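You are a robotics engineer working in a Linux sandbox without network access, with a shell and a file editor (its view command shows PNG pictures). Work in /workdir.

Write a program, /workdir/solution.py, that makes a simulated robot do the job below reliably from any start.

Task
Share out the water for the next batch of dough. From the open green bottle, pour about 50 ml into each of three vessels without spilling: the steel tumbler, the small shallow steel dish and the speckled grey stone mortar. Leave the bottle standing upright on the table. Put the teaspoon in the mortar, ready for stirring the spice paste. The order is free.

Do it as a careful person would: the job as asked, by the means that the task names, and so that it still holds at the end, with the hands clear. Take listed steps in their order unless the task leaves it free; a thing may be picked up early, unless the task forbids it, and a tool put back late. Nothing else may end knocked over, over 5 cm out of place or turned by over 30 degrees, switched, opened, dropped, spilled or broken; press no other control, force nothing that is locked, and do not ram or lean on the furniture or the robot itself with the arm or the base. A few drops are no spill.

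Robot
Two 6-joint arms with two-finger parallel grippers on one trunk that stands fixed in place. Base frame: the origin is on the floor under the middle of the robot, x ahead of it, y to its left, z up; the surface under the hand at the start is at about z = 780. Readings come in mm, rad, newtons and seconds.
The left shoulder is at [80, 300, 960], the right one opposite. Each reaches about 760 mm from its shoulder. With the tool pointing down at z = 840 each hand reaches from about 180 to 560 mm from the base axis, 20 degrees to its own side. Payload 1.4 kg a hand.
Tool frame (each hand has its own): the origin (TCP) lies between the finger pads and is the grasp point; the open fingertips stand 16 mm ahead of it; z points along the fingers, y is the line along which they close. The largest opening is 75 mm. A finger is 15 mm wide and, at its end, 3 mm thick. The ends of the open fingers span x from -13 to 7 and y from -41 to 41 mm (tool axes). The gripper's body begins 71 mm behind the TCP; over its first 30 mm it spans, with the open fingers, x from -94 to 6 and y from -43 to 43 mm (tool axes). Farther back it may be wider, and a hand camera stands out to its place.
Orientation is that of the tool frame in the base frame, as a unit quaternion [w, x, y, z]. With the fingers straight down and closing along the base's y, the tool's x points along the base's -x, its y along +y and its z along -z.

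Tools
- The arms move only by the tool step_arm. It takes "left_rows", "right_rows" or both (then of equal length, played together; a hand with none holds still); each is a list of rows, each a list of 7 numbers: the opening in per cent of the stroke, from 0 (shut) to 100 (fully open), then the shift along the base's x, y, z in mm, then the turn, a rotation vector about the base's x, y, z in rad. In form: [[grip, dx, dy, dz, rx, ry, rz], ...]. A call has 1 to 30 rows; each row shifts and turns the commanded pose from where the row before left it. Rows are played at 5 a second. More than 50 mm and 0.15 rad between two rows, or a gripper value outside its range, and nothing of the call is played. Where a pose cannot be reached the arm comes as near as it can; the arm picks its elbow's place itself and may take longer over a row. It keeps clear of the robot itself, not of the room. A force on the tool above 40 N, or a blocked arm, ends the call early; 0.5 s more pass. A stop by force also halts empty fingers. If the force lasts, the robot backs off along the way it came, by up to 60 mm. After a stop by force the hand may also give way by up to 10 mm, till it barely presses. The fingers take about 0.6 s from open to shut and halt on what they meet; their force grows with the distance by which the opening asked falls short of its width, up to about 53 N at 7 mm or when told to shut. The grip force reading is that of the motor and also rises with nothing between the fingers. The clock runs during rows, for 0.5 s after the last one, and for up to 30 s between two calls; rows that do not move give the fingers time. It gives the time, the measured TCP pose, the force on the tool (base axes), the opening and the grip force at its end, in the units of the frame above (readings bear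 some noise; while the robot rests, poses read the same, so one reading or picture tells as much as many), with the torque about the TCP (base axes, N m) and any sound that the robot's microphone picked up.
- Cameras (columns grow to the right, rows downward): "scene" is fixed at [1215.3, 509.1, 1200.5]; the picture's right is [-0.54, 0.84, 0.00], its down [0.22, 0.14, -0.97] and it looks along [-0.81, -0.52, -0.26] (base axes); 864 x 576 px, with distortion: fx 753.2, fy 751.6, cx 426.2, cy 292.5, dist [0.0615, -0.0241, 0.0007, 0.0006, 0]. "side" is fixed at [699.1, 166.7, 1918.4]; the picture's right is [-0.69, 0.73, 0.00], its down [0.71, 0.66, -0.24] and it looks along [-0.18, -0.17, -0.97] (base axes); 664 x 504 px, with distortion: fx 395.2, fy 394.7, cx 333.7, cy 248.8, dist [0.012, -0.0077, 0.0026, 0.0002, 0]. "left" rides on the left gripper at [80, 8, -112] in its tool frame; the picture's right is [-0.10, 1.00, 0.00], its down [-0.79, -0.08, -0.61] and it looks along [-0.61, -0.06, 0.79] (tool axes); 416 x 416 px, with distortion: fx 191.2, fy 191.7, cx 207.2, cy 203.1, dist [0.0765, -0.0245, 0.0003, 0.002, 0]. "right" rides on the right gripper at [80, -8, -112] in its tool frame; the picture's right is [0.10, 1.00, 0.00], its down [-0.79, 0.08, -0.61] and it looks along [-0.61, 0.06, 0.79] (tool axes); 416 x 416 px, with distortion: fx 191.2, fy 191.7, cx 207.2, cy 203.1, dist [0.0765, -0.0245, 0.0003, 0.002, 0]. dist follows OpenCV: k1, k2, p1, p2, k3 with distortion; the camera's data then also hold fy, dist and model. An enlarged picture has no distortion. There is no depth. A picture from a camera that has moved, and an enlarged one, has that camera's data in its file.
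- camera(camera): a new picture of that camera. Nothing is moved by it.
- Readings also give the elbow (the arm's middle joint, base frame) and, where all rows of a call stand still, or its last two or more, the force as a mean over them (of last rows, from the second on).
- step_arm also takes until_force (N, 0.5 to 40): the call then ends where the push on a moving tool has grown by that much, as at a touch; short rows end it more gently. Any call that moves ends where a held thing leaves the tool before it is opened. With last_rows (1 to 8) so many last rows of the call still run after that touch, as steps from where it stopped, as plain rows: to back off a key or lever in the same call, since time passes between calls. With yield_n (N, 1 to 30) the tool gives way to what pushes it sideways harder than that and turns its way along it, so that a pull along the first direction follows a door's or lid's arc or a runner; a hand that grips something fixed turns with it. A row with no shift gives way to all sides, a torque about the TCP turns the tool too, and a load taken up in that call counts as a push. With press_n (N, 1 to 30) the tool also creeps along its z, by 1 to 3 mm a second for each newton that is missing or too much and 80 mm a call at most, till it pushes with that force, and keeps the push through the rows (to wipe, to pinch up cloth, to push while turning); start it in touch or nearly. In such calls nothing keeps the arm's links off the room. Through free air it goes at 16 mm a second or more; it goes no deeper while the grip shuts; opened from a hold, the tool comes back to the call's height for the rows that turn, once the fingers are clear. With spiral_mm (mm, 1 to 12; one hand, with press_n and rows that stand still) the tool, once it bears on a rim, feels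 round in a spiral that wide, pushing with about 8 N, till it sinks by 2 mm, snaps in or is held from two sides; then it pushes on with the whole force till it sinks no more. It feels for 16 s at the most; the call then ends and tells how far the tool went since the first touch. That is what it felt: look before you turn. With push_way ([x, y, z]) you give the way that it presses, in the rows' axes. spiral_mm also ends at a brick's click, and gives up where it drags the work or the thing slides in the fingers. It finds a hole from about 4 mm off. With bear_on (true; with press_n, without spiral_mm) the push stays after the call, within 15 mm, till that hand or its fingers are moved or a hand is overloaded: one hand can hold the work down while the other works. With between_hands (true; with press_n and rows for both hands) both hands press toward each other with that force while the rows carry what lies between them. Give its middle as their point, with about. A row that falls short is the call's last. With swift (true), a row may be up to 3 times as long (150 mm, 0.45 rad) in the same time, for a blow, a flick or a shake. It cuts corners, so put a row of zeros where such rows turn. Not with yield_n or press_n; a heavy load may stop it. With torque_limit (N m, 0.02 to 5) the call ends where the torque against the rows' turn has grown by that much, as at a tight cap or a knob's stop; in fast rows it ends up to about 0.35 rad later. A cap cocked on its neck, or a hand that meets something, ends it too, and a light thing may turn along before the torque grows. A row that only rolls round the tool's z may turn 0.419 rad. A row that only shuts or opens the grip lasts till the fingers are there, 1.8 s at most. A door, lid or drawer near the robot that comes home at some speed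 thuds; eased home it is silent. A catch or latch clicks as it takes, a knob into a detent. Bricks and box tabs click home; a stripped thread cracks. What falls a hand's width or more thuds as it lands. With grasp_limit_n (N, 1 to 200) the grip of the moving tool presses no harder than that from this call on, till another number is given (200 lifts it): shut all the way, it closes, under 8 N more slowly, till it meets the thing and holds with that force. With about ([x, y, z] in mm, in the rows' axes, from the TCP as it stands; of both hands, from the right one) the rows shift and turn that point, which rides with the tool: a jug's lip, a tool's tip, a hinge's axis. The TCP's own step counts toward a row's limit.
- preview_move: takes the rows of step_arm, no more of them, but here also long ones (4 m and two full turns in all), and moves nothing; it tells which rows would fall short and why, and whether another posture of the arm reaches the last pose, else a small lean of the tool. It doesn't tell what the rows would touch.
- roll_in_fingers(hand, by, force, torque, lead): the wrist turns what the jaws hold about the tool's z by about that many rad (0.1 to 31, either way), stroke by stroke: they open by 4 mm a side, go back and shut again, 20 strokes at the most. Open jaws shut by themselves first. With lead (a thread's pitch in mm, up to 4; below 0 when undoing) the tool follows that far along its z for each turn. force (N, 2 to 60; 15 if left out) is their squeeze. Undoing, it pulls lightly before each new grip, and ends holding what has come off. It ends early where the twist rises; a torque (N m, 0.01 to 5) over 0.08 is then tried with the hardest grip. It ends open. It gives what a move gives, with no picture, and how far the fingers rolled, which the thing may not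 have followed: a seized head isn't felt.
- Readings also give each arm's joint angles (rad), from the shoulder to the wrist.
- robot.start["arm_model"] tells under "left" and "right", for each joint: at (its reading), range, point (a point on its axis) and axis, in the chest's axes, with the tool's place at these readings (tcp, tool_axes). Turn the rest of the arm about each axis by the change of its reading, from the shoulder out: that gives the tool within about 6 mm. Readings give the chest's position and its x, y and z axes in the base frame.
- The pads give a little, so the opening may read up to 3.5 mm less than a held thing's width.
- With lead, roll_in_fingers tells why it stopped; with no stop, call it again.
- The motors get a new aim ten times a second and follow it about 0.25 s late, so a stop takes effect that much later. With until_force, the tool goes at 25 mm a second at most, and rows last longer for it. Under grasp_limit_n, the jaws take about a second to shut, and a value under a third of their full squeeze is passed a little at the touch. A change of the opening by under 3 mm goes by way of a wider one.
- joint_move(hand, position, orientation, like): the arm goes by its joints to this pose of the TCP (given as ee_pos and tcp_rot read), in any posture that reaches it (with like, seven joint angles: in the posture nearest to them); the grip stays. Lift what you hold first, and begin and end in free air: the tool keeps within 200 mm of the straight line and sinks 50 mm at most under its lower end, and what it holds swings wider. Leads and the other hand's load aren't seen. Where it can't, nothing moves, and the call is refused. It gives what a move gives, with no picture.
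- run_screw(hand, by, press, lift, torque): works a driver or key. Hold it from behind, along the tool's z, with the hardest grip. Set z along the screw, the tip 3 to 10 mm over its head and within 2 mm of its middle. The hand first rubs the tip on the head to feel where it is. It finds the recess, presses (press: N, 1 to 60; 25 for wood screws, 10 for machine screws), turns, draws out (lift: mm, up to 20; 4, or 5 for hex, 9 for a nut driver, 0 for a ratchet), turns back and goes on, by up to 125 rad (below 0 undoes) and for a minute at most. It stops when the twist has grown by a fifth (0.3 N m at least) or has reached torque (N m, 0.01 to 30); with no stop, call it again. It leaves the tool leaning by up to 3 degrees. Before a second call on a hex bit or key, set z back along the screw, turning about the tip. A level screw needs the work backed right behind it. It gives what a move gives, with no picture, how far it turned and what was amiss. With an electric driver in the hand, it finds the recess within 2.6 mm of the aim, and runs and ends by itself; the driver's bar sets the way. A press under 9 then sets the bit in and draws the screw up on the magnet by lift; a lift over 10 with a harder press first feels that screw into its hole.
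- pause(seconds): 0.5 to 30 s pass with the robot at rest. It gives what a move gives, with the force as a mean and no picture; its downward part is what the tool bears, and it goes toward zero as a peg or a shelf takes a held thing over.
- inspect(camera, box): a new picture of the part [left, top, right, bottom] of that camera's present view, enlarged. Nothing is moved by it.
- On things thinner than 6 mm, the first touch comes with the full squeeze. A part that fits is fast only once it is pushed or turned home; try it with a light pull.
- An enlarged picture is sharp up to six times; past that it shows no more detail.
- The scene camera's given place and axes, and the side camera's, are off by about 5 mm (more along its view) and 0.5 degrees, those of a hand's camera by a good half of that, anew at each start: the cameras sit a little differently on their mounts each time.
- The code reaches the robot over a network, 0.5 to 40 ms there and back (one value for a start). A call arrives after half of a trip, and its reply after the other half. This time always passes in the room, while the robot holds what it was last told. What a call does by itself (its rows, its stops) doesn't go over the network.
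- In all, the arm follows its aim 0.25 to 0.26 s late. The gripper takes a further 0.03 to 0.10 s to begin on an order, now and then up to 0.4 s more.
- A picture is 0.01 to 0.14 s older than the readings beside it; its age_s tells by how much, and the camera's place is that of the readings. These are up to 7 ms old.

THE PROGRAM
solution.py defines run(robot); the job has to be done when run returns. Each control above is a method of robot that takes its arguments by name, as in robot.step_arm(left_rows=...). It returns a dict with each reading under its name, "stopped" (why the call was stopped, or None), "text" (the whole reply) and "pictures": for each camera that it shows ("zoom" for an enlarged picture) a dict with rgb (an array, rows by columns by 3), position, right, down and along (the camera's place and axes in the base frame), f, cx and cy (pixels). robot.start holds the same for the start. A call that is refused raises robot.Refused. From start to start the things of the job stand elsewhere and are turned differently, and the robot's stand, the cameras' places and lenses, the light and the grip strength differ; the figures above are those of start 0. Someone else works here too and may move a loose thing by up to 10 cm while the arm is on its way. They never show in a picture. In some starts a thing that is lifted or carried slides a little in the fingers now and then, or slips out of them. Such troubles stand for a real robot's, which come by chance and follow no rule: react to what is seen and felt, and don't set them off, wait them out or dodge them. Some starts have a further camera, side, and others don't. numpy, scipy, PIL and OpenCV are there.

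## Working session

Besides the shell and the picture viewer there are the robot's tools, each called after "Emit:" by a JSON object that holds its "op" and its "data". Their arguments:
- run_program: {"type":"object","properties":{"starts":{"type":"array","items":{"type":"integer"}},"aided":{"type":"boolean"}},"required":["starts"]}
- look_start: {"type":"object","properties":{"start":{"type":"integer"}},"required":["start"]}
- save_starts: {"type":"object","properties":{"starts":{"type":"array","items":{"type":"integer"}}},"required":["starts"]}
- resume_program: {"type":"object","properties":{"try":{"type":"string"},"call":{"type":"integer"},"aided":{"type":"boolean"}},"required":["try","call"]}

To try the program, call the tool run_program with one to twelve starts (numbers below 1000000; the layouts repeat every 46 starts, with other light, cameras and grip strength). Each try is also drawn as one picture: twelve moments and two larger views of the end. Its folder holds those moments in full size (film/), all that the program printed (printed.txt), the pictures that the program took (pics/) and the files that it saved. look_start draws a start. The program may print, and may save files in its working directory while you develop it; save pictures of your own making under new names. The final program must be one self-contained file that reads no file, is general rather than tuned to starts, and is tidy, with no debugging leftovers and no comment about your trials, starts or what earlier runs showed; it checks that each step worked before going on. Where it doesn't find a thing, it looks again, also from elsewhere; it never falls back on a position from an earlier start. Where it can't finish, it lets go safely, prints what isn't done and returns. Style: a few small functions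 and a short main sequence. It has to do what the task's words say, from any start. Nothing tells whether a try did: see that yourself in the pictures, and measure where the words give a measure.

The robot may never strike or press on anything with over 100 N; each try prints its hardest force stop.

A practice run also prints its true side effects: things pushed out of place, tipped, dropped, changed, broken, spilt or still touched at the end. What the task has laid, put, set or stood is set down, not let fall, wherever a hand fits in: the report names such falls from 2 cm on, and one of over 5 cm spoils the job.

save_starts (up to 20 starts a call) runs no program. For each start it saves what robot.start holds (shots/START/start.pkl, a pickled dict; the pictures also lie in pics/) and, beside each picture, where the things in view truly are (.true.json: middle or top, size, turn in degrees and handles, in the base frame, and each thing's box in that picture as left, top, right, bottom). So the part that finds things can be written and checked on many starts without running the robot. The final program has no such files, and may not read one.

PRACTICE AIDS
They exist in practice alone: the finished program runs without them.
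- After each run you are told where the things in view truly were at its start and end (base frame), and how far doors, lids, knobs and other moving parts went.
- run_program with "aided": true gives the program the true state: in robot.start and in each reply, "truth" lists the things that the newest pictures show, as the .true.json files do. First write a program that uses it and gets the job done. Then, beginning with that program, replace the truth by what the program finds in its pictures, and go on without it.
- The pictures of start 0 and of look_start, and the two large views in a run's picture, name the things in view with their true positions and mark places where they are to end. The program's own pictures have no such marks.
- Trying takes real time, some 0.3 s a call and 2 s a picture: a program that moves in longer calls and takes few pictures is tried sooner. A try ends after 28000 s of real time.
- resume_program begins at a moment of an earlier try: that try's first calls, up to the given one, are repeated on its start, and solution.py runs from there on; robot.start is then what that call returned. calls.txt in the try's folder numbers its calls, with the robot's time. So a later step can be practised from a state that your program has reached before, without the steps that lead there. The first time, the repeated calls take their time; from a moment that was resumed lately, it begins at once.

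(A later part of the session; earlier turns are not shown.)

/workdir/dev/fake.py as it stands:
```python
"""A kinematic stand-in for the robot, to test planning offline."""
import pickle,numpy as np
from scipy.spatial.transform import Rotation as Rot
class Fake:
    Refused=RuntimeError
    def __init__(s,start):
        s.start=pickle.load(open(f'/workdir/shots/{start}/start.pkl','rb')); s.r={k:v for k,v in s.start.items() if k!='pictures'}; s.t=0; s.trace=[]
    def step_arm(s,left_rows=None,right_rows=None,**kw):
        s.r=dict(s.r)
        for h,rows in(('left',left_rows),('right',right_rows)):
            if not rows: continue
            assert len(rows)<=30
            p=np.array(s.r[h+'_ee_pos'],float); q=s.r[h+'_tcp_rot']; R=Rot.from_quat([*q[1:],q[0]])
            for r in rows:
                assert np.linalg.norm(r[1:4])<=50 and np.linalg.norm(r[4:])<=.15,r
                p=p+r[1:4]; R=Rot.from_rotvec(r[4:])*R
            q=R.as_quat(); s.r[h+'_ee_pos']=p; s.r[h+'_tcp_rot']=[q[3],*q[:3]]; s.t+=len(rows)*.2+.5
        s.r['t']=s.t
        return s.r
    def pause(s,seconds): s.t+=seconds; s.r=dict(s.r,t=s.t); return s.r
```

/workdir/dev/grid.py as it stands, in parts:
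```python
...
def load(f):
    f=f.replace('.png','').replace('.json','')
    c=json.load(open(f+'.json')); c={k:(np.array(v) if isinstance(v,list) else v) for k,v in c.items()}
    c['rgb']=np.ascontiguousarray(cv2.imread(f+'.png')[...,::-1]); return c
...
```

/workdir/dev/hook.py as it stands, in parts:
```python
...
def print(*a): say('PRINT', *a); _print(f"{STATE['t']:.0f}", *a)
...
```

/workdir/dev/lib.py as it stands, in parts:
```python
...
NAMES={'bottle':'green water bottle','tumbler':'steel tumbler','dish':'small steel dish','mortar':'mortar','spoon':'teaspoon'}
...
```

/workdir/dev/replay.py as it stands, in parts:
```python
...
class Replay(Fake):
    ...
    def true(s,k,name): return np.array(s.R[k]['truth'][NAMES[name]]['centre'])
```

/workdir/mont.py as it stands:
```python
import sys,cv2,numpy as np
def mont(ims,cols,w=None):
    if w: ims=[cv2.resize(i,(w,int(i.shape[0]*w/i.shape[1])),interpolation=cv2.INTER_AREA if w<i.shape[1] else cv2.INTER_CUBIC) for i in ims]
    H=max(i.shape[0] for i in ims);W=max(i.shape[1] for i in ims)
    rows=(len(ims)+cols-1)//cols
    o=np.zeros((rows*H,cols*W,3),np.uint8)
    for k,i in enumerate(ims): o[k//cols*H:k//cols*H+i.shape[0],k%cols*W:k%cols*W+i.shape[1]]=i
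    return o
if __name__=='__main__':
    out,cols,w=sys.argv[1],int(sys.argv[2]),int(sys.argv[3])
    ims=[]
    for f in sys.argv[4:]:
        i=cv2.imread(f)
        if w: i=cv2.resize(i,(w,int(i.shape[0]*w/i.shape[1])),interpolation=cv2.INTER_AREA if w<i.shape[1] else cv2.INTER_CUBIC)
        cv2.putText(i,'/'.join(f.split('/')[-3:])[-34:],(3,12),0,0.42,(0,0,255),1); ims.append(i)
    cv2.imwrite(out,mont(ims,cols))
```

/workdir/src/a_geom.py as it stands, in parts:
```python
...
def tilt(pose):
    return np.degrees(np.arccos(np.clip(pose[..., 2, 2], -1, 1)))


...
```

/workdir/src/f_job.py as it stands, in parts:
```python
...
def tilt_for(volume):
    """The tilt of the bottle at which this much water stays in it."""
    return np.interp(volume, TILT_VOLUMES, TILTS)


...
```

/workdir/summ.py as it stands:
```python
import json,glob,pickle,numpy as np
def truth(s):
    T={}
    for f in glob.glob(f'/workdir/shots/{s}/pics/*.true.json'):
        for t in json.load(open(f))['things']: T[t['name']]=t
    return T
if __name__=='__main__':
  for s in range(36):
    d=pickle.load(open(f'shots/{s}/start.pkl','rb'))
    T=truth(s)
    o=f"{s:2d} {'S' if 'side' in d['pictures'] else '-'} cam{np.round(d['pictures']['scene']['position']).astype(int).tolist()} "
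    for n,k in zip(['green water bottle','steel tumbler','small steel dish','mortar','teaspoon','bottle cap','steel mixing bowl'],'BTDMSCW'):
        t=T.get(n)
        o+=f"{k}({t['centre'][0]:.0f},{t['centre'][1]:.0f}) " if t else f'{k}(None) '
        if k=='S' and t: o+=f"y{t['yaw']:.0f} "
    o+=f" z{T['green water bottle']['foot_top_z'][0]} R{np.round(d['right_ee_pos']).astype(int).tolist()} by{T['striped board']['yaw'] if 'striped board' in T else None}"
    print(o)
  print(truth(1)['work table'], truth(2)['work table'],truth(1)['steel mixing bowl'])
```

```bash
cd /workdir && for s in 3 28 35 17; do echo == $s; grep -B3 -A0 "TIP\|GAUGE" runs/013_start$s/log.txt | grep "grip bottle\|TIP\|GAUGE\|level" | cut -c1-150; done
```

```text
== 3
87 grip bottle [ 539.   -90.9 1114.2] tilt 0.65 slide [ 3.1 -1. ] 0.9 true [541.0, -90.0, 1114.0] yaw 8.0 tilt 0 z [987.0, 1242.0] | 
87   level None 48.0
87   level left 46.75
87 GAUGE 180.3 eq tilt 91.89 call 52
105 grip bottle [ 422.6 -324.8  947.1] tilt 88.99 slide [-0.5 -2.1] 0.4 true [423.0, -325.0, 948.0] yaw -12.0 tilt 89 z [901.0, 994.0] | mortar [ 402.
113 grip bottle [ 423.5 -325.1  948.4] tilt 92.69 slide [-0.4 -1.4] 0.5 true [423.0, -324.0, 949.0] yaw -10.0 tilt 93 z [898.0, 1000.0] | 
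117 TIP mortar right want 92.22 reached 92.69 spin 75 head -100 h 65 call 73
126 grip bottle [ 538.   -90.5 1116.6] tilt 2.15 slide [ 0.1 -3.6] -1.3 true [540.0, -91.0, 1114.0] yaw 12.0 tilt 2 z [986.0, 1243.0] | 
126   level None 40.75
126   level left 40.0
126 GAUGE 152.5 eq tilt 92.87 call 81
142 grip bottle [ 424.6 -326.1  946.3] tilt 89.27 slide [1.6 0.5] -5.4 true [423.0, -325.0, 947.0] yaw -12.0 tilt 90 z [902.0, 992.0] | mortar [ 401.4
151 grip bottle [ 421.6 -325.9  951.4] tilt 94.09 slide [ 1.9 -0.1] -5.2 true [421.0, -326.0, 952.0] yaw -10.0 tilt 94 z [898.0, 1006.0] | 
156 TIP mortar right want 93.54 reached 94.09 spin 75 head -100 h 65 call 102
163 grip bottle [ 539.1  -89.2 1110.7] tilt 3.95 slide [ 4.9 -0.6] -9.1 true [541.0, -89.0, 1109.0] yaw 14.0 tilt 4 z [980.0, 1239.0] | 
163   level None 30.5
163   level left 29.75
163 GAUGE 111.9 eq tilt 94.48 call 110
180 grip bottle [584.1  12.8 951.2] tilt 88.57 slide [ 6.2 -0.4] -8.4 true [584.0, 14.0, 951.0] yaw 10.0 tilt 89 z [912.0, 989.0] | tumbler [ 609.1 -1
189 grip bottle [586.2   8.8 958.7] tilt 95.76 slide [ 5.6 -0.5] -8.1 true [585.0, 11.0, 958.0] yaw 10.0 tilt 96 z [909.0, 1007.0] | 
194 TIP tumbler right want 95.79 reached 95.76 spin 90 head -80 h 65 call 132
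202 grip bottle [ 541.5  -88.4 1105.6] tilt 3.56 slide [15.   3.2] -11.3 true [542.0, -87.0, 1106.0] yaw 15.0 tilt 4 z [976.0, 1235.0] | 
202   level None 20.5
202   level left 20.0
202 GAUGE 72.7 eq tilt 96.49 call 140
255 grip bottle [542.2  59.  956.4] tilt 82.67 slide [57.4  4.9] -2.9 true [542.0, 56.0, 956.0] yaw 16.0 tilt 83 z [904.0, 1008.0] | tumbler [ 610.4 -
260 TIP tumbler right want 96.40 reached None spin 90 head -70 h 34 call 187
320 grip bottle [565.4  -0.1 932.8] tilt 88.93 slide [-5.8  0.7] 0.4 true [564.0, 1.0, 933.0] yaw 19.0 tilt 89 z [894.0, 971.0] | tumbler [ 609.3 -120
328 grip bottle [564.2   1.3 938.7] tilt 96.48 slide [-6.5  0.4] 0.1 true [563.0, 3.0, 939.0] yaw 19.0 tilt 96 z [889.0, 989.0] | 
333 TIP tumbler right want 96.49 reached 96.48 spin 90 head -70 h 48 call 251
342 grip bottle [ 538.6  -90.  1106.1] tilt 0.12 slide [ 0.9 -0.4] 0.0 true [539.0, -91.0, 1107.0] yaw 14.0 tilt 0 z [979.0, 1234.0] | 
342   level None 18.0
342   level left 17.75
342 GAUGE 63.3 eq tilt 97.16 call 259
358 grip bottle [451.2 -39.2 867.7] tilt 89.12 slide [0.5 0.3] 1.1 true [453.0, -42.0, 868.0] yaw 30.0 tilt 89 z [822.0, 914.0] | dish [388.   74.1 79
370 grip bottle [449.2 -32.6 903.1] tilt 107.84 slide [-0.3  0.5] 1.1 true [450.0, -36.0, 904.0] yaw 25.0 tilt 108 z [823.0, 985.0] | 
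376 TIP dish right want 107.99 reached 107.84 spin -75 head 120 h 48 call 281
383 grip bottle [ 538.5  -90.5 1117.5] tilt 1.18 slide [-0.9 -2. ] 0.3 true [540.0, -91.0, 1117.0] yaw 14.0 tilt 1 z [989.0, 1245.0] | 
383   level None 6.0
383   level left 6.75
383 GAUGE 18.3 eq tilt 106.15 call 289
398 grip bottle [454.  -40.2 870.3] tilt 88.70 slide [4.4 0.9] 0.7 true [456.0, -43.0, 871.0] yaw 31.0 tilt 89 z [824.0, 918.0] | dish [387.4  75.  79
411 grip bottle [444.2 -28.6 910. ] tilt 111.32 slide [1.4 0.9] 0.6 true [447.0, -34.0, 911.0] yaw 25.0 tilt 111 z [824.0, 999.0] | 
417 TIP dish right want 111.18 reached 111.32 spin -75 head 120 h 48 call 310
425 grip bottle [ 538.5  -89.6 1112. ] tilt 0.70 slide [4.  0.3] -0.2 true [539.0, -90.0, 1113.0] yaw 15.0 tilt 1 z [985.0, 1240.0] | 
425   level None 3.75
425   level left 4.75
425 GAUGE 11.1 eq tilt 110.97 call 318
== 28
130 grip bottle [ 541.2  -89.2 1113.4] tilt 1.03 slide [1.8 2.3] 0.7 true [542.0, -93.0, 1112.0] yaw 40.0 tilt 1 z [984.0, 1239.0] | 
130   level None 47.5
130   level left 48.0
130 GAUGE 181.8 eq tilt 91.84 call 94
147 grip bottle [ 436.7 -345.4  945.1] tilt 89.19 slide [7.6 1. ] -3.5 true [438.0, -349.0, 945.0] yaw -19.0 tilt 89 z [901.0, 989.0] | mortar [ 392. 
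154 grip bottle [ 436.4 -343.7  949.2] tilt 92.15 slide [8.3 0.9] -3.6 true [438.0, -347.0, 949.0] yaw -20.0 tilt 92 z [903.0, 994.0] | 
159 TIP mortar right want 92.16 reached 92.15 spin 75 head -110 h 65 call 116
165 grip bottle [ 542.6  -89.3 1119.6] tilt 0.43 slide [6.3 2. ] -2.9 true [544.0, -93.0, 1120.0] yaw 41.0 tilt 1 z [992.0, 1247.0] | 
165   level None 44.5
165   level left 44.75
165 GAUGE 169.4 eq tilt 92.27 call 124
181 grip bottle [ 458.3 -354.5  947.8] tilt 88.82 slide [9.2 0.8] -5.5 true [461.0, -358.0, 948.0] yaw -30.0 tilt 89 z [903.0, 993.0] | mortar [ 391.8
189 grip bottle [ 459.3 -354.5  953.2] tilt 93.42 slide [9.7 1.4] -5.2 true [461.0, -358.0, 953.0] yaw -30.0 tilt 93 z [904.0, 1002.0] | 
193 TIP mortar right want 93.44 reached 93.42 spin 75 head -120 h 65 call 144
199 grip bottle [ 543.6  -89.  1122. ] tilt 0.53 slide [6.7 3. ] -5.0 true [545.0, -93.0, 1122.0] yaw 40.0 tilt 1 z [994.0, 1250.0] | 
199   level None 37.5
199   level left 37.0
199 GAUGE 140.1 eq tilt 93.34 call 152
214 grip bottle [ 458.5 -352.4  948.2] tilt 89.41 slide [8.2 0.5] -5.4 true [462.0, -355.0, 949.0] yaw -30.0 tilt 89 z [905.0, 992.0] | mortar [ 391.3
222 grip bottle [ 458.6 -355.2  954.5] tilt 94.10 slide [7.3 1. ] -5.4 true [461.0, -358.0, 954.0] yaw -31.0 tilt 94 z [904.0, 1005.0] | 
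226 TIP mortar right want 93.74 reached 94.1 spin 75 head -120 h 65 call 173
232 grip bottle [ 542.   -87.7 1117.6] tilt 0.33 slide [6.2 3.2] -5.2 true [543.0, -92.0, 1117.0] yaw 41.0 tilt 1 z [990.0, 1245.0] | 
232   level None 31.75
232   level left 31.75
232 GAUGE 118.3 eq tilt 94.20 call 181
246 grip bottle [458.8  -0.3 923.8] tilt 89.09 slide [6.7 2. ] -7.2 true [459.0, -2.0, 924.0] yaw 20.0 tilt 89 z [881.0, 968.0] | tumbler [ 504.4 -125
254 grip bottle [459.4  -2.8 928.4] tilt 95.04 slide [7.3 3.2] -7.5 true [459.0, -6.0, 928.0] yaw 20.0 tilt 95 z [876.0, 981.0] | 
258 TIP tumbler right want 95.28 reached 95.04 spin 75 head -70 h 34 call 201
265 grip bottle [ 540.3  -90.  1111.9] tilt 1.43 slide [9.2 2.9] -6.3 true [541.0, -90.0, 1112.0] yaw 41.0 tilt 1 z [985.0, 1240.0] | 
265   level None 24.0
265   level left 23.5
265 GAUGE 86.6 eq tilt 95.67 call 209
278 grip bottle [459.6  -1.9 937.6] tilt 88.70 slide [6.1 2.5] -7.4 true [460.0, -3.0, 938.0] yaw 20.0 tilt 89 z [894.0, 982.0] | tumbler [ 504.7 -126
287 grip bottle [458.9  -2.1 945.7] tilt 95.93 slide [6.2 3.3] -7.5 true [458.0, -4.0, 946.0] yaw 19.0 tilt 96 z [891.0, 1000.0] | 
291 TIP tumbler right want 96.14 reached 95.93 spin 75 head -70 h 48 call 229
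298 grip bottle [ 540.7  -89.2 1112.7] tilt 0.67 slide [9.  2.5] -6.8 true [541.0, -89.0, 1113.0] yaw 41.0 tilt 1 z [985.0, 1240.0] | 
298   level None 19.25
298   level left 18.25
298 GAUGE 66.7 eq tilt 96.88 call 237
315 grip bottle [512.8  20.5 872. ] tilt 89.03 slide [9.8 4.7] -11.1 true [513.0, 17.0, 872.0] yaw 77.0 tilt 89 z [830.0, 914.0] | dish [398.1  86.  7
326 grip bottle [507.6  23.8 895.8] tilt 105.47 slide [10.4  7.1] -11.5 true [506.0, 20.0, 895.0] yaw -18.0 tilt 105 z [825.0, 965.0] | 
331 TIP dish right want 105.67 reached 105.47 spin -30 head 150 h 48 call 259
341 grip bottle [ 539.5  -90.5 1118.2] tilt 1.07 slide [8.8 5.5] -10.5 true [539.0, -92.0, 1118.0] yaw 41.0 tilt 1 z [990.0, 1246.0] | 
341   level None 5.5
341   level left 4.25
341 GAUGE 12.7 eq tilt 109.88 call 268
== 35
89 grip bottle [ 541.1  -89.8 1118. ] tilt 0.23 slide [-0.9  2. ] -0.1 true [549.0, -92.0, 1115.0] yaw 65.0 tilt 0 z [988.0, 1243.0] | 
89   level None 47.75
89   level left 48.0
89 GAUGE 182.3 eq tilt 91.82 call 55
107 grip bottle [ 578.4 -429.9  946.9] tilt 88.83 slide [4.8 1.4] 0.5 true [586.0, -436.0, 945.0] yaw -48.0 tilt 88 z [891.0, 999.0] | mortar [ 479.2 
115 grip bottle [ 580.1 -431.   950.3] tilt 92.20 slide [7.  0.9] 0.8 true [586.0, -439.0, 948.0] yaw -52.0 tilt 92 z [893.0, 1003.0] | 
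119 TIP mortar right want 92.14 reached 92.2 spin 90 head -140 h 65 call 76
127 grip bottle [ 541.4  -90.  1118.5] tilt 0.34 slide [2.  1.8] 0.6 true [550.0, -92.0, 1118.0] yaw 65.0 tilt 0 z [991.0, 1245.0] | 
127   level None 45.5
127   level left 45.75
127 GAUGE 173.3 eq tilt 92.13 call 84
144 grip bottle [ 564.4 -411.3  946.1] tilt 89.35 slide [15.3  3.2] -0.9 true [570.0, -420.0, 944.0] yaw -39.0 tilt 89 z [891.0, 997.0] | mortar [ 481
152 grip bottle [ 566.7 -415.3  951.4] tilt 93.39 slide [18.4  3. ] -0.4 true [571.0, -427.0, 948.0] yaw -44.0 tilt 93 z [891.0, 1005.0] | 
156 TIP mortar right want 93.47 reached 93.39 spin 90 head -130 h 65 call 105
163 grip bottle [ 541.   -90.4 1111.1] tilt 3.23 slide [20.9  5.4] -3.8 true [549.0, -91.0, 1111.0] yaw 67.0 tilt 4 z [981.0, 1241.0] | 
163   level None 39.25
163   level left 40.5
163 GAUGE 150.5 eq tilt 92.95 call 113
180 grip bottle [ 580.2 -428.8  945.2] tilt 88.81 slide [22.9  5.3] -3.8 true [588.0, -436.0, 943.0] yaw -48.0 tilt 88 z [889.0, 997.0] | mortar [ 482
188 grip bottle [ 583.7 -428.6  952.1] tilt 94.11 slide [28.3  5.4] -2.9 true [588.0, -438.0, 949.0] yaw -54.0 tilt 94 z [890.0, 1008.0] | 
193 TIP mortar right want 94.09 reached 94.11 spin 90 head -140 h 65 call 135
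203 grip bottle [ 544.4  -88.  1108.4] tilt 3.76 slide [30.5 10.8] -7.2 true [552.0, -90.0, 1108.0] yaw 67.0 tilt 4 z [978.0, 1238.0] | 
203   level None 33.25
203   level left 33.0
203 GAUGE 123.8 eq tilt 93.97 call 143
267 grip bottle [ 652.8 -153.6  922.7] tilt 89.47 slide [2.8 0.9] -1.8 true [661.0, -158.0, 924.0] yaw 42.0 tilt 90 z [872.0, 975.0] | tumbler [567.5 
276 grip bottle [ 650.1 -149.5  924. ] tilt 95.08 slide [2.2 1.3] -1.8 true [658.0, -154.0, 924.0] yaw 34.0 tilt 95 z [863.0, 986.0] | 
280 TIP tumbler right want 94.92 reached 95.08 spin -90 head 130 h 34 call 208
287 grip bottle [ 541.7  -89.9 1096.9] tilt 3.23 slide [17.6  6.2] -5.4 true [548.0, -94.0, 1096.0] yaw 67.0 tilt 4 z [966.0, 1226.0] | 
287   level None 25.5
287   level left 25.0
287 GAUGE 92.5 eq tilt 95.37 call 216
301 grip bottle [ 668.3 -133.5  951.8] tilt 89.36 slide [15.5  5.8] -5.0 true [676.0, -137.0, 952.0] yaw 52.0 tilt 89 z [900.0, 1004.0] | tumbler [567
309 grip bottle [ 667.5 -134.1  960.2] tilt 96.04 slide [16.   5.3] -5.2 true [676.0, -138.0, 961.0] yaw 43.0 tilt 96 z [897.0, 1025.0] | 
314 TIP tumbler right want 96.09 reached 96.04 spin -90 head 140 h 65 call 236
321 grip bottle [ 541.   -90.4 1113.6] tilt 0.37 slide [17.6  5.9] -5.3 true [548.0, -94.0, 1113.0] yaw 67.0 tilt 1 z [985.0, 1241.0] | 
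321   level None 17.5
321   level left 18.0
321 GAUGE 62.8 eq tilt 97.20 call 244
336 grip bottle [439.2 -51.2 872.8] tilt 89.11 slide [21.6  6.1] -5.5 true [445.0, -57.0, 873.0] yaw 47.0 tilt 89 z [830.0, 917.0] | dish [354.9  50.4
348 grip bottle [432.1 -44.  908.8] tilt 108.10 slide [20.7  6.3] -5.6 true [438.0, -51.0, 909.0] yaw -23.0 tilt 108 z [830.0, 988.0] | 
354 TIP dish right want 108.32 reached 108.1 spin -60 head 130 h 48 call 265
361 grip bottle [ 540.   -90.  1116.1] tilt 0.51 slide [21.4  5.8] -5.8 true [546.0, -94.0, 1116.0] yaw 67.0 tilt 1 z [988.0, 1243.0] | 
361   level None 6.0
361   level left 5.25
361 GAUGE 15.4 eq tilt 108.07 call 273
== 17
165 grip bottle [ 536.2   90.3 1115.4] tilt 1.58 slide [ 0.3 -3.3] 1.2 true [546.0, 90.0, 1112.0] yaw -173.0 tilt 1 z [984.0, 1240.0] | 
165   level None 47.5
165   level right 47.5
165 GAUGE 180.8 eq tilt 91.87 call 124
237 grip bottle [ 476.2 -121.   946.7] tilt 89.35 slide [14.   1.8] -5.3 true [486.0, -116.0, 945.0] yaw 140.0 tilt 89 z [896.0, 994.0] | mortar [563.
245 grip bottle [ 477.  -114.6  947.1] tilt 92.37 slide [13.4  0.6] -6.3 true [488.0, -111.0, 945.0] yaw 139.0 tilt 92 z [892.0, 999.0] | 
250 TIP mortar left want 92.20 reached 92.37 spin -90 head 50 h 65 call 171
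258 grip bottle [ 539.5   90.6 1122.7] tilt 1.43 slide [ 3.9 -1.6] -5.6 true [548.0, 91.0, 1118.0] yaw -169.0 tilt 2 z [990.0, 1246.0] | 
258   level None 42.25
258   level right 41.75
258 GAUGE 159.0 eq tilt 92.64 call 179
275 grip bottle [ 498.6 -131.9  942.8] tilt 89.21 slide [12.3  0. ] -6.0 true [508.0, -128.0, 941.0] yaw 150.0 tilt 89 z [891.0, 991.0] | mortar [567.
283 grip bottle [ 500.  -130.4  949.5] tilt 93.39 slide [12.2 -0.2] -6.0 true [510.0, -127.0, 947.0] yaw 148.0 tilt 93 z [892.0, 1003.0] | 
287 TIP mortar left want 93.42 reached 93.39 spin -90 head 60 h 65 call 201
295 grip bottle [ 540.8   88.5 1120.6] tilt 1.33 slide [ 4.1 -1.6] -5.4 true [549.0, 88.0, 1117.0] yaw -169.0 tilt 1 z [989.0, 1244.0] | 
295   level None 35.0
295   level right 34.75
295 GAUGE 130.7 eq tilt 93.70 call 209
313 grip bottle [635.  238.9 953. ] tilt 89.24 slide [ 7.5 -0.2] -3.6 true [647.0, 244.0, 952.0] yaw -177.0 tilt 90 z [903.0, 1001.0] | tumbler [637.3
322 grip bottle [634.9 239.5 956.9] tilt 94.29 slide [ 7.1 -0.3] -4.8 true [647.0, 244.0, 956.0] yaw -180.0 tilt 95 z [898.0, 1014.0] | 
326 TIP tumbler left want 94.46 reached 94.29 spin -90 head 90 h 65 call 230
334 grip bottle [ 539.1   90.4 1113.3] tilt 1.01 slide [ 5.  -1.5] -6.6 true [551.0, 94.0, 1105.0] yaw -168.0 tilt 1 z [978.0, 1233.0] | 
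334   level None 26.75
334   level right 26.5
334 GAUGE 98.0 eq tilt 95.10 call 238
352 grip bottle [635.2 235.9 953.5] tilt 89.42 slide [13.4  2. ] -5.9 true [647.0, 241.0, 953.0] yaw -178.0 tilt 90 z [904.0, 1001.0] | tumbler [634.8
361 grip bottle [634.6 239.4 961.4] tilt 95.38 slide [13.4  1.6] -6.1 true [647.0, 244.0, 960.0] yaw 179.0 tilt 96 z [900.0, 1021.0] | 
366 TIP tumbler left want 95.16 reached 95.38 spin -90 head 90 h 65 call 260
374 grip bottle [ 538.5   91.1 1120.3] tilt 0.44 slide [ 5.8 -1.4] -6.4 true [550.0, 95.0, 1114.0] yaw -168.0 tilt 0 z [986.0, 1241.0] | 
374   level None 20.0
374   level right 19.75
374 GAUGE 71.2 eq tilt 96.59 call 268
387 grip bottle [450.2 216.1 910.7] tilt 80.00 slide [7.4 2.3] -12.7 true [463.0, 218.0, 908.0] yaw -151.0 tilt 80 z [837.0, 979.0] | dish [424.7 348.
391 TIP dish left want 103.10 reached None spin -60 head 100 h 48 call 278
454 grip bottle [420.3 216.8 871. ] tilt 88.66 slide [ 2.4 -0.4] 1.6 true [430.0, 222.0, 870.0] yaw -172.0 tilt 87 z [814.0, 927.0] | dish [422.1 348.
466 grip bottle [419.  224.8 898.6] tilt 102.48 slide [ 1.6 -1.4] -0.4 true [431.0, 229.0, 897.0] yaw 165.0 tilt 102 z [822.0, 973.0] | 
472 TIP dish left want 103.10 reached 102.48 spin -60 head 90 h 48 call 340
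480 grip bottle [ 540.1   90.8 1117.8] tilt 0.89 slide [ 1.8 -1.5] 1.0 true [550.0, 96.0, 1117.0] yaw -167.0 tilt 1 z [989.0, 1244.0] | 
480   level None 8.0
480   level right 7.5
480 GAUGE 23.5 eq tilt 103.82 call 349
```

```bash
cd /workdir && cat > dev/t_dose.py <<'E'
from lib import *
import re
def goes(pat):
    D=[]
    for f in sorted(glob.glob(f'/workdir/runs/{pat}/log.txt')):
        w=None; tip=None; grips=[]
        for l in open(f):
            if ' grip bottle' in l:
                m=re.search(r'tilt ([\d.]+) slide.*?true.*?tilt (\d+) z \[([\d.]+), ([\d.]+)\]',l); grips.append([float(x) for x in m.groups()] if m else [float(re.search(r'tilt ([\d.]+)',l).group(1)),0,0,0])
            m=re.search(r'TIP (\w+) (\w+) want ([\d.]+) reached ([\d.]+) spin (-?\d+) head (-?\d+) h (\d+)',l)
            if m: tip=(m.group(1),float(m.group(3)),float(m.group(4)),int(m.group(5)),int(m.group(6)),int(m.group(7)),grips[-1][1])
            m=re.search(r'GAUGE ([\d.]+)',l)
            if m:
                v=float(m.group(1))
                if tip: D.append((f.split('/')[-2],*tip,w,v)); tip=None
                w=v
    return D
if __name__=='__main__':
    D=goes(sys.argv[1])
    for d in sorted(D,key=lambda d:d[3]): print('%-12s %-8s want %.2f reached %.2f spin %4d head %4d h %d true %d  %5.1f -> %5.1f'%d,'lead %.2f'%(tilt_for(d[-1])-d[3]))
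E
python3 dev/t_dose.py '01[23]*'
```

```text
012_start35  mortar   want 92.03 reached 91.61 spin   90 head -130 h 65 true 91  185.2 -> 185.2 lead 0.11
013_start33  mortar   want 92.03 reached 91.81 spin  -90 head  120 h 65 true 92  185.2 -> 178.3 lead 0.15
013_start28  mortar   want 92.16 reached 92.15 spin   75 head -110 h 65 true 92  181.8 -> 169.4 lead 0.12
013_start35  mortar   want 92.14 reached 92.20 spin   90 head -140 h 65 true 92  182.3 -> 173.3 lead -0.07
013_start2   mortar   want 92.26 reached 92.32 spin   90 head  -70 h 65 true 92  179.3 -> 163.9 lead 0.15
013_start17  mortar   want 92.20 reached 92.37 spin  -90 head   50 h 65 true 92  180.8 -> 159.0 lead 0.27
013_start18  mortar   want 92.14 reached 92.40 spin  -90 head   40 h 65 true 92  182.3 -> 160.9 lead 0.17
012_start1   mortar   want 92.18 reached 92.44 spin   90 head -140 h 65 true 92  181.3 -> 165.9 lead -0.04
013_start46  mortar   want 92.07 reached 92.45 spin   90 head -120 h 65 true 92  184.3 -> 165.9 lead -0.05
012_start2   mortar   want 92.22 reached 92.48 spin  -90 head   50 h 65 true 92  180.3 -> 170.9 lead -0.26
012_start46  mortar   want 92.35 reached 92.59 spin   90 head -120 h 65 true 92  176.8 -> 163.4 lead -0.10
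013_start3   mortar   want 92.22 reached 92.69 spin   75 head -100 h 65 true 93  180.3 -> 152.5 lead 0.19
013_start33  mortar   want 93.39 reached 93.23 spin  -90 head  120 h 65 true 93  178.3 -> 142.6 lead 0.02
013_start18  mortar   want 93.47 reached 93.29 spin  -90 head   40 h 65 true 93  160.9 -> 140.6 lead 0.03
013_start17  mortar   want 93.42 reached 93.39 spin  -90 head   60 h 65 true 93  159.0 -> 130.7 lead 0.31
013_start35  mortar   want 93.47 reached 93.39 spin   90 head -130 h 65 true 93  173.3 -> 150.5 lead -0.44
013_start33  mortar   want 93.53 reached 93.41 spin  -90 head  120 h 65 true 93  142.6 -> 134.7 lead 0.14
013_start28  mortar   want 93.44 reached 93.42 spin   75 head -120 h 65 true 93  169.4 -> 140.1 lead -0.08
012_start35  mortar   want 93.42 reached 93.44 spin   90 head -130 h 65 true 93  185.2 -> 143.1 lead -0.21
013_start2   mortar   want 93.61 reached 93.49 spin   90 head  -70 h 65 true 94  163.9 -> 133.2 lead 0.12
013_start18  mortar   want 93.61 reached 93.64 spin  -90 head   40 h 65 true 93  140.6 -> 132.2 lead 0.01
012_start1   mortar   want 93.73 reached 93.86 spin   90 head -140 h 65 true 94  165.9 -> 128.7 lead -0.08
013_start46  mortar   want 93.55 reached 93.91 spin   90 head -120 h 65 true 94  165.9 -> 132.7 lead -0.28
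012_start46  mortar   want 93.96 reached 93.92 spin   90 head -120 h 65 true 94  163.4 -> 126.7 lead -0.06
012_start35  mortar   want 93.74 reached 94.08 spin   90 head -130 h 65 true 94  143.1 -> 122.8 lead -0.07
013_start3   mortar   want 93.54 reached 94.09 spin   75 head -100 h 65 true 94  152.5 -> 111.9 lead 0.39
013_start28  mortar   want 93.74 reached 94.10 spin   75 head -120 h 65 true 94  140.1 -> 118.3 lead 0.10
013_start35  mortar   want 94.09 reached 94.11 spin   90 head -140 h 65 true 94  150.5 -> 123.8 lead -0.14
012_start2   mortar   want 93.98 reached 94.17 spin  -90 head   50 h 65 true 94  170.9 -> 126.2 lead -0.29
013_start33  tumbler  want 94.27 reached 94.21 spin  -90 head  130 h 34 true 94  134.7 -> 111.4 lead 0.29
013_start17  tumbler  want 94.46 reached 94.29 spin  -90 head   90 h 65 true 95  130.7 ->  98.0 lead 0.81
013_start46  tumbler  want 94.37 reached 94.35 spin  -90 head  110 h 48 true 94  132.7 -> 111.4 lead 0.15
013_start18  tumbler  want 94.39 reached 94.49 spin  -90 head   70 h 34 true 94  132.2 -> 108.4 lead 0.14
013_start2   tumbler  want 94.34 reached 94.70 spin  -90 head  100 h 34 true 95  133.2 -> 104.9 lead 0.09
012_start46  tumbler  want 94.72 reached 94.84 spin  -90 head  110 h 65 true 95  126.7 -> 101.0 lead 0.12
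012_start2   tumbler  want 94.75 reached 94.88 spin  -90 head  100 h 34 true 95  126.2 -> 100.5 lead 0.10
012_start1   tumbler  want 94.59 reached 94.92 spin   90 head  -90 h 48 true 95  128.7 ->  98.0 lead 0.18
012_start35  tumbler  want 94.98 reached 95.03 spin  -90 head  110 h 65 true 95  122.8 ->  86.1 lead 0.66
013_start28  tumbler  want 95.28 reached 95.04 spin   75 head  -70 h 34 true 95  118.3 ->  86.6 lead 0.63
013_start35  tumbler  want 94.92 reached 95.08 spin  -90 head  130 h 34 true 95  123.8 ->  92.5 lead 0.30
013_start17  tumbler  want 95.16 reached 95.38 spin  -90 head   90 h 65 true 96   98.0 ->  71.2 lead 1.21
012_start1   tumbler  want 95.71 reached 95.51 spin   90 head -100 h 65 true 95   98.0 ->  83.1 lead 0.33
013_start33  tumbler  want 95.48 reached 95.64 spin  -90 head  130 h 34 true 96  111.4 ->  84.6 lead 0.13
013_start2   tumbler  want 95.75 reached 95.74 spin  -90 head  100 h 34 true 96  104.9 ->  80.6 lead 0.23
013_start3   tumbler  want 95.79 reached 95.76 spin   90 head  -80 h 65 true 96  111.9 ->  72.7 lead 0.73
013_start18  tumbler  want 95.75 reached 95.80 spin  -90 head   70 h 48 true 96  108.4 ->  81.1 lead 0.14
013_start46  tumbler  want 95.71 reached 95.82 spin  -90 head  110 h 65 true 96  111.4 ->  82.1 lead 0.08
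012_start35  tumbler  want 95.81 reached 95.89 spin  -90 head  110 h 65 true 96   86.1 ->  68.2 lead 0.90
013_start28  tumbler  want 96.14 reached 95.93 spin   75 head  -70 h 48 true 96   86.6 ->  66.7 lead 0.96
012_start2   tumbler  want 96.15 reached 95.99 spin  -90 head  100 h 34 true 96  100.5 ->  76.7 lead 0.23
013_start35  tumbler  want 96.09 reached 96.04 spin  -90 head  140 h 65 true 96   92.5 ->  62.8 lead 1.16
013_start3   tumbler  want 96.49 reached 96.48 spin   90 head  -70 h 48 true 96   72.7 ->  63.3 lead 0.67
012_start46  tumbler  want 96.10 reached 96.51 spin  -90 head  110 h 65 true 96  101.0 ->  69.2 lead 0.21
013_start33  dish     want 99.59 reached 99.23 spin   75 head  -40 h 48 true 99   84.6 ->  45.4 lead -0.12
013_start2   dish     want 100.47 reached 100.24 spin   75 head  -50 h 48 true 100   80.6 ->  36.0 lead 0.58
013_start18  dish     want 100.36 reached 100.34 spin  -60 head   50 h 48 true 100   81.1 ->  35.5 lead 0.57
013_start46  dish     want 100.14 reached 100.41 spin   60 head  -50 h 48 true 100   82.1 ->  36.0 lead 0.41
012_start1   dish     want 99.92 reached 100.49 spin   60 head -120 h 48 true 100   83.1 ->  28.3 lead 2.00
013_start33  dish     want 101.21 reached 101.34 spin   75 head  -40 h 48 true 101   45.4 ->  34.1 lead -0.14
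012_start2   dish     want 101.35 reached 101.37 spin   75 head  -50 h 48 true 101   76.7 ->  25.9 lead 1.66
013_start2   dish     want 101.39 reached 101.63 spin   75 head  -50 h 48 true 101   36.0 ->  25.9 lead 1.40
013_start17  dish     want 103.10 reached 102.48 spin  -60 head   90 h 48 true 102   71.2 ->  23.5 lead 1.35
012_start35  dish     want 104.68 reached 104.25 spin  -60 head  130 h 48 true 104   68.2 ->  17.8 lead 2.22
013_start28  dish     want 105.67 reached 105.47 spin  -30 head  150 h 48 true 105   66.7 ->  12.7 lead 4.40
013_start3   dish     want 107.99 reached 107.84 spin  -75 head  120 h 48 true 108   63.3 ->  18.3 lead -1.71
013_start35  dish     want 108.32 reached 108.10 spin  -60 head  130 h 48 true 108   62.8 ->  15.4 lead -0.03
013_start3   dish     want 111.18 reached 111.32 spin  -75 head  120 h 48 true 111   18.3 ->  11.1 lead -0.39
```

```bash
cd /workdir && cat > dev/t_dose2.py <<'E'
from lib import *
from t_dose import goes
rows=[]
for folder in sorted(glob.glob('/workdir/runs/'+sys.argv[1])):
    name=os.path.basename(folder); R=pickle.load(open(folder+'/rec.pkl','rb')); D=goes(name)
    own=[r for r in R if r['by'][-2:]==['tip','examine_grip'] and r['name']!='scene' and r['tools'][r['name']][1] is not None]
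    k=0
    for i,r in enumerate(own):
        T,B,_=r['tools'][r['name']]; t=tilt(T@B)
        if t>90.8 and k<len(D):
            p=own[i-1]; d=D[k]; k+=1
            t1=tilt(p['tools'][r['name']][0]@B)
            z1,z2=(np.diff(x['truth'][NAMES['bottle']]['foot_top_z'])[0] for x in(p,r))
            delta=(np.degrees((z2-z1)/254)-(t+t1-180))/2 if t<98 else np.nan
            rows.append((name,d[1],d[2],t,d[3],delta,r['t']-p['t'],d[-2],d[-1]))
            print('%-12s %-8s want %.2f read %+.2f exam %+.2f true-read %+.2f dwell %.1f  %5.1f->%5.1f  lead(read) %+.2f lead(exam) %+.2f lead(true) %+.2f'%(name,d[1],d[2],t-d[2],d[3]-t,delta,r['t']-p['t'],d[-2],d[-1],tilt_for(d[-1])-t,tilt_for(d[-1])-d[3],tilt_for(d[-1])-t-delta), r['joints'][r['name']].round(0))
E
python3 dev/t_dose2.py '01[23]*'
```

```text
012_start1   mortar   want 92.18 read +0.26 exam +0.00 true-read -0.33 dwell 8.1  181.3->165.9  lead(read) -0.04 lead(exam) -0.04 lead(true) +0.28 [-45.  59.  69. -38.  -0.  93.]
012_start1   mortar   want 93.73 read +0.14 exam -0.01 true-read -0.37 dwell 8.2  165.9->128.7  lead(read) -0.09 lead(exam) -0.08 lead(true) +0.28 [-45.  58.  70. -38.  -0.  94.]
012_start1   tumbler  want 94.59 read +0.33 exam +0.00 true-read -0.21 dwell 8.6  128.7-> 98.0  lead(read) +0.18 lead(exam) +0.18 lead(true) +0.39 [-44.  71.  45. -26. -52.  95.]
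012_start1   tumbler  want 95.71 read -0.20 exam -0.00 true-read -0.33 dwell 9.0   98.0-> 83.1  lead(read) +0.33 lead(exam) +0.33 lead(true) +0.67 [-42.  70.  42. -24. -41.  96.]
012_start1   dish     want 99.92 read +0.58 exam -0.01 true-read +nan dwell 11.4   83.1-> 28.3  lead(read) +1.99 lead(exam) +2.00 lead(true) +nan [-31.  32. 110. -24. -19.  99.]
012_start2   mortar   want 92.22 read +0.26 exam +0.00 true-read -0.30 dwell 7.5  180.3->170.9  lead(read) -0.26 lead(exam) -0.26 lead(true) +0.04 [ -8.  64.  57. -33.  36. -96.]
012_start2   mortar   want 93.98 read +0.19 exam -0.00 true-read -0.30 dwell 7.9  170.9->126.2  lead(read) -0.30 lead(exam) -0.29 lead(true) +0.01 [ -8.  64.  57. -32.  36. -97.]
012_start2   tumbler  want 94.75 read +0.12 exam +0.01 true-read -0.11 dwell 8.5  126.2->100.5  lead(read) +0.11 lead(exam) +0.10 lead(true) +0.22 [ 19.  52.  90. -53.  14. -98.]
012_start2   tumbler  want 96.15 read -0.16 exam +0.00 true-read -0.11 dwell 8.7  100.5-> 76.7  lead(read) +0.23 lead(exam) +0.23 lead(true) +0.34 [ 19.  52.  90. -54.  14. -99.]
012_start2   dish     want 101.35 read +0.02 exam -0.00 true-read +nan dwell 10.3   76.7-> 25.9  lead(read) +1.66 lead(exam) +1.66 lead(true) +nan [ 49.  31. 135. -64.  -2. 100.]
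012_start35  mortar   want 92.03 read -0.42 exam -0.00 true-read -0.17 dwell 8.1  185.2->185.2  lead(read) +0.11 lead(exam) +0.11 lead(true) +0.27 [-13.  35. 120. -69.  17.  92.]
012_start35  mortar   want 93.42 read +0.02 exam -0.00 true-read -0.23 dwell 8.1  185.2->143.1  lead(read) -0.22 lead(exam) -0.21 lead(true) +0.01 [-13.  34. 121. -69.  16.  94.]
012_start35  mortar   want 93.74 read +0.34 exam -0.00 true-read -0.21 dwell 8.5  143.1->122.8  lead(read) -0.07 lead(exam) -0.07 lead(true) +0.14 [-13.  34. 121. -69.  16.  95.]
012_start35  tumbler  want 94.98 read +0.04 exam +0.01 true-read +0.15 dwell 8.9  122.8-> 86.1  lead(read) +0.67 lead(exam) +0.66 lead(true) +0.52 [ 17.  39. 107. -60.   2. -95.]
012_start35  tumbler  want 95.81 read +0.08 exam +0.00 true-read +0.16 dwell 8.8   86.1-> 68.2  lead(read) +0.90 lead(exam) +0.90 lead(true) +0.74 [ 17.  39. 107. -61.   1. -95.]
012_start35  dish     want 104.68 read -0.29 exam -0.14 true-read +nan dwell 11.2   68.2-> 17.8  lead(read) +2.08 lead(exam) +2.22 lead(true) +nan [ 47.  19. 129. -33.  17. -98.]
012_start46  mortar   want 92.35 read +0.24 exam +0.00 true-read +0.12 dwell 7.9  176.8->163.4  lead(read) -0.10 lead(exam) -0.10 lead(true) -0.22 [  5.  33. 126. -65.  30.  90.]
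012_start46  mortar   want 93.96 read -0.04 exam +0.00 true-read -0.10 dwell 7.9  163.4->126.7  lead(read) -0.06 lead(exam) -0.06 lead(true) +0.04 [  5.  32. 127. -64.  30.  91.]
012_start46  tumbler  want 94.72 read +0.12 exam +0.00 true-read -0.34 dwell 8.8  126.7->101.0  lead(read) +0.12 lead(exam) +0.12 lead(true) +0.45 [  9.  34. 120. -60.  -1. -98.]
012_start46  tumbler  want 96.10 read +0.42 exam -0.01 true-read -0.49 dwell 9.3  101.0-> 69.2  lead(read) +0.20 lead(exam) +0.21 lead(true) +0.69 [ 11.  33. 121. -60.   1. -99.]
013_start17  mortar   want 92.20 read +0.17 exam -0.00 true-read +0.08 dwell 7.6  180.8->159.0  lead(read) +0.27 lead(exam) +0.27 lead(true) +0.19 [-36.  46.  96. -53.  16. -94.]
013_start17  mortar   want 93.42 read -0.03 exam -0.00 true-read -0.06 dwell 7.8  159.0->130.7  lead(read) +0.31 lead(exam) +0.31 lead(true) +0.37 [-39.  48.  90. -50.   3. -95.]
013_start17  tumbler  want 94.46 read -0.16 exam -0.01 true-read +0.31 dwell 9.3  130.7-> 98.0  lead(read) +0.80 lead(exam) +0.81 lead(true) +0.49 [  1.  44.  98. -52.  10. -95.]
013_start17  tumbler  want 95.16 read +0.22 exam -0.00 true-read +0.30 dwell 8.9   98.0-> 71.2  lead(read) +1.20 lead(exam) +1.21 lead(true) +0.90 [  3.  44.  97. -53.  14. -96.]
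013_start17  dish     want 103.10 read +0.40 exam -1.02 true-read +nan dwell 12.4   71.2-> 23.5  lead(read) +0.33 lead(exam) +1.35 lead(true) +nan [  -3.    6.  146.  -33.    8. -104.]
013_start18  mortar   want 92.14 read +0.26 exam -0.00 true-read -0.00 dwell 7.9  182.3->160.9  lead(read) +0.17 lead(exam) +0.17 lead(true) +0.18 [-61.  57.  71. -37.  -6. -95.]
013_start18  mortar   want 93.47 read -0.18 exam -0.00 true-read -0.01 dwell 7.8  160.9->140.6  lead(read) +0.03 lead(exam) +0.03 lead(true) +0.04 [-60.  57.  70. -37.  -4. -95.]
013_start18  mortar   want 93.61 read +0.03 exam -0.00 true-read -0.14 dwell 7.9  140.6->132.2  lead(read) +0.00 lead(exam) +0.01 lead(true) +0.14 [-60.  57.  70. -37.  -4. -96.]
013_start18  tumbler  want 94.39 read +0.10 exam -0.00 true-read -0.18 dwell 8.1  132.2->108.4  lead(read) +0.14 lead(exam) +0.14 lead(true) +0.32 [-36.  43. 113. -64. -10. -96.]
013_start18  tumbler  want 95.75 read +0.05 exam +0.00 true-read -0.32 dwell 8.7  108.4-> 81.1  lead(read) +0.15 lead(exam) +0.14 lead(true) +0.46 [-37.  39. 114. -62. -11. -98.]
013_start18  dish     want 100.36 read -0.12 exam +0.10 true-read +nan dwell 9.7   81.1-> 35.5  lead(read) +0.67 lead(exam) +0.57 lead(true) +nan [ -46.   20.  129.  -29.    6. -104.]
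013_start2   mortar   want 92.26 read +0.06 exam +0.00 true-read -0.09 dwell 7.9  179.3->163.9  lead(read) +0.15 lead(exam) +0.15 lead(true) +0.23 [ -8.  63.  58. -32. -36.  89.]
013_start2   mortar   want 93.61 read -0.12 exam +0.00 true-read -0.15 dwell 7.5  163.9->133.2  lead(read) +0.12 lead(exam) +0.12 lead(true) +0.27 [ -8.  63.  57. -32. -36.  90.]
013_start2   tumbler  want 94.34 read +0.36 exam +0.00 true-read +0.19 dwell 8.1  133.2->104.9  lead(read) +0.09 lead(exam) +0.09 lead(true) -0.10 [ 19.  52.  91. -54.  13. -98.]
013_start2   tumbler  want 95.75 read -0.01 exam -0.00 true-read -0.18 dwell 8.8  104.9-> 80.6  lead(read) +0.23 lead(exam) +0.23 lead(true) +0.40 [ 18.  52.  90. -54.  13. -99.]
013_start2   dish     want 100.47 read -0.16 exam -0.07 true-read +nan dwell 9.8   80.6-> 36.0  lead(read) +0.51 lead(exam) +0.58 lead(true) +nan [ 50.  30. 135. -63.  -0. 100.]
013_start2   dish     want 101.39 read +0.28 exam -0.04 true-read +nan dwell 9.8   36.0-> 25.9  lead(read) +1.36 lead(exam) +1.40 lead(true) +nan [ 50.  30. 135. -62.  -1. 101.]
013_start28  mortar   want 92.16 read +0.01 exam -0.02 true-read -0.29 dwell 7.9  181.8->169.4  lead(read) +0.10 lead(exam) +0.12 lead(true) +0.38 [-18.  -6. 152. -48. -10.  94.]
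013_start28  mortar   want 93.44 read -0.11 exam +0.09 true-read -0.17 dwell 7.8  169.4->140.1  lead(read) +0.02 lead(exam) -0.08 lead(true) +0.19 [-14.  -1. 148. -49.   2.  99.]
013_start28  mortar   want 93.74 read +0.37 exam -0.01 true-read -0.18 dwell 7.8  140.1->118.3  lead(read) +0.10 lead(exam) +0.10 lead(true) +0.28 [-14.  -2. 148. -49.   1. 100.]
013_start28  tumbler  want 95.28 read -0.16 exam -0.08 true-read -0.03 dwell 8.3  118.3-> 86.6  lead(read) +0.55 lead(exam) +0.63 lead(true) +0.58 [ 32.  22. 128. -52.  -6. 100.]
013_start28  tumbler  want 96.14 read -0.18 exam -0.03 true-read +0.04 dwell 8.5   86.6-> 66.7  lead(read) +0.93 lead(exam) +0.96 lead(true) +0.89 [ 32.  18. 128. -49.  -5. 101.]
013_start28  dish     want 105.67 read +0.14 exam -0.34 true-read +nan dwell 11.2   66.7-> 12.7  lead(read) +4.05 lead(exam) +4.40 lead(true) +nan [  47.   32.   88.   16.   21. -110.]
013_start3   mortar   want 92.22 read +0.44 exam +0.03 true-read +0.13 dwell 7.6  180.3->152.5  lead(read) +0.21 lead(exam) +0.19 lead(true) +0.08 [-12.  -2. 152. -45.  -7.  92.]
013_start3   mortar   want 93.54 read +0.49 exam +0.06 true-read +0.38 dwell 8.7  152.5->111.9  lead(read) +0.45 lead(exam) +0.39 lead(true) +0.07 [-17.  -1. 150. -44. -18.  91.]
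013_start3   tumbler  want 95.79 read -0.04 exam +0.01 true-read +0.18 dwell 8.9  111.9-> 72.7  lead(read) +0.73 lead(exam) +0.73 lead(true) +0.56 [ 28.  46.  94. -50.   5.  95.]
013_start3   tumbler  want 96.49 read -0.01 exam -0.00 true-read -0.11 dwell 8.6   72.7-> 63.3  lead(read) +0.67 lead(exam) +0.67 lead(true) +0.78 [ 30.  46. 100. -56.   6.  96.]
013_start3   dish     want 107.99 read -0.15 exam -0.00 true-read +nan dwell 11.8   63.3-> 18.3  lead(read) -1.71 lead(exam) -1.71 lead(true) +nan [  46.   33.  125.  -53.   26. -104.]
013_start3   dish     want 111.18 read +0.15 exam -0.01 true-read +nan dwell 13.6   18.3-> 11.1  lead(read) -0.40 lead(exam) -0.39 lead(true) +nan [  48.   32.  125.  -53.   29. -107.]
013_start33  mortar   want 92.03 read -0.22 exam -0.00 true-read -0.13 dwell 7.8  185.2->178.3  lead(read) +0.14 lead(exam) +0.15 lead(true) +0.27 [-49.  40. 107. -56. -74. -90.]
013_start33  mortar   want 93.39 read -0.16 exam +0.00 true-read -0.05 dwell 8.1  178.3->142.6  lead(read) +0.02 lead(exam) +0.02 lead(true) +0.06 [-50.  40. 107. -55. -74. -92.]
013_start33  mortar   want 93.53 read -0.12 exam +0.00 true-read +0.08 dwell 7.7  142.6->134.7  lead(read) +0.14 lead(exam) +0.14 lead(true) +0.07 [-49.  40. 106. -55. -74. -92.]
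013_start33  tumbler  want 94.27 read -0.05 exam -0.01 true-read -0.02 dwell 8.0  134.7->111.4  lead(read) +0.29 lead(exam) +0.29 lead(true) +0.31 [  0.  46. 106. -62. -34. -91.]
013_start33  tumbler  want 95.48 read +0.16 exam -0.00 true-read -0.14 dwell 8.2  111.4-> 84.6  lead(read) +0.13 lead(exam) +0.13 lead(true) +0.27 [  0.  46. 105. -62. -35. -92.]
013_start33  dish     want 99.59 read -0.27 exam -0.09 true-read +nan dwell 9.3   84.6-> 45.4  lead(read) -0.21 lead(exam) -0.12 lead(true) +nan [ 48.  49.  92. -36. -10. 103.]
013_start33  dish     want 101.21 read +0.16 exam -0.03 true-read +nan dwell 9.7   45.4-> 34.1  lead(read) -0.17 lead(exam) -0.14 lead(true) +nan [ 48.  49.  92. -36. -12. 104.]
013_start35  mortar   want 92.14 read +0.06 exam +0.00 true-read -0.42 dwell 8.1  182.3->173.3  lead(read) -0.06 lead(exam) -0.07 lead(true) +0.35 [ -9.  38. 112. -64.  32.  92.]
013_start35  mortar   want 93.47 read -0.08 exam -0.00 true-read -0.36 dwell 7.8  173.3->150.5  lead(read) -0.45 lead(exam) -0.44 lead(true) -0.09 [-13.  35. 121. -69.  16.  94.]
013_start35  mortar   want 94.09 read +0.01 exam +0.01 true-read -0.32 dwell 8.6  150.5->123.8  lead(read) -0.13 lead(exam) -0.14 lead(true) +0.20 [-13.  36. 116. -66.  24.  94.]
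013_start35  tumbler  want 94.92 read +0.16 exam -0.00 true-read +0.19 dwell 8.5  123.8-> 92.5  lead(read) +0.29 lead(exam) +0.30 lead(true) +0.11 [ 10.  50.  96. -59. -26. -94.]
013_start35  tumbler  want 96.09 read -0.05 exam +0.00 true-read +0.01 dwell 8.7   92.5-> 62.8  lead(read) +1.16 lead(exam) +1.16 lead(true) +1.15 [ 10.  47.  92. -53. -32. -95.]
013_start35  dish     want 108.32 read -0.14 exam -0.08 true-read +nan dwell 12.0   62.8-> 15.4  lead(read) -0.12 lead(exam) -0.03 lead(true) +nan [  49.   20.  128.  -34.   24. -101.]
013_start46  mortar   want 92.07 read +0.38 exam -0.00 true-read +0.02 dwell 7.9  184.3->165.9  lead(read) -0.05 lead(exam) -0.05 lead(true) -0.07 [  5.  32. 127. -65.  32.  90.]
013_start46  mortar   want 93.55 read +0.36 exam -0.00 true-read -0.25 dwell 7.6  165.9->132.7  lead(read) -0.28 lead(exam) -0.28 lead(true) -0.03 [  5.  32. 127. -65.  31.  91.]
013_start46  tumbler  want 94.37 read -0.02 exam +0.00 true-read -0.21 dwell 7.9  132.7->111.4  lead(read) +0.16 lead(exam) +0.15 lead(true) +0.36 [  8.  37. 120. -63.  -4. -97.]
013_start46  tumbler  want 95.71 read +0.11 exam -0.00 true-read -0.30 dwell 8.7  111.4-> 82.1  lead(read) +0.07 lead(exam) +0.08 lead(true) +0.37 [ 11.  34. 120. -61.   3. -99.]
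013_start46  dish     want 100.14 read +0.39 exam -0.12 true-read +nan dwell 9.4   82.1-> 36.0  lead(read) +0.29 lead(exam) +0.41 lead(true) +nan [ 48.  35. 106. -20.  -6. 101.]
```

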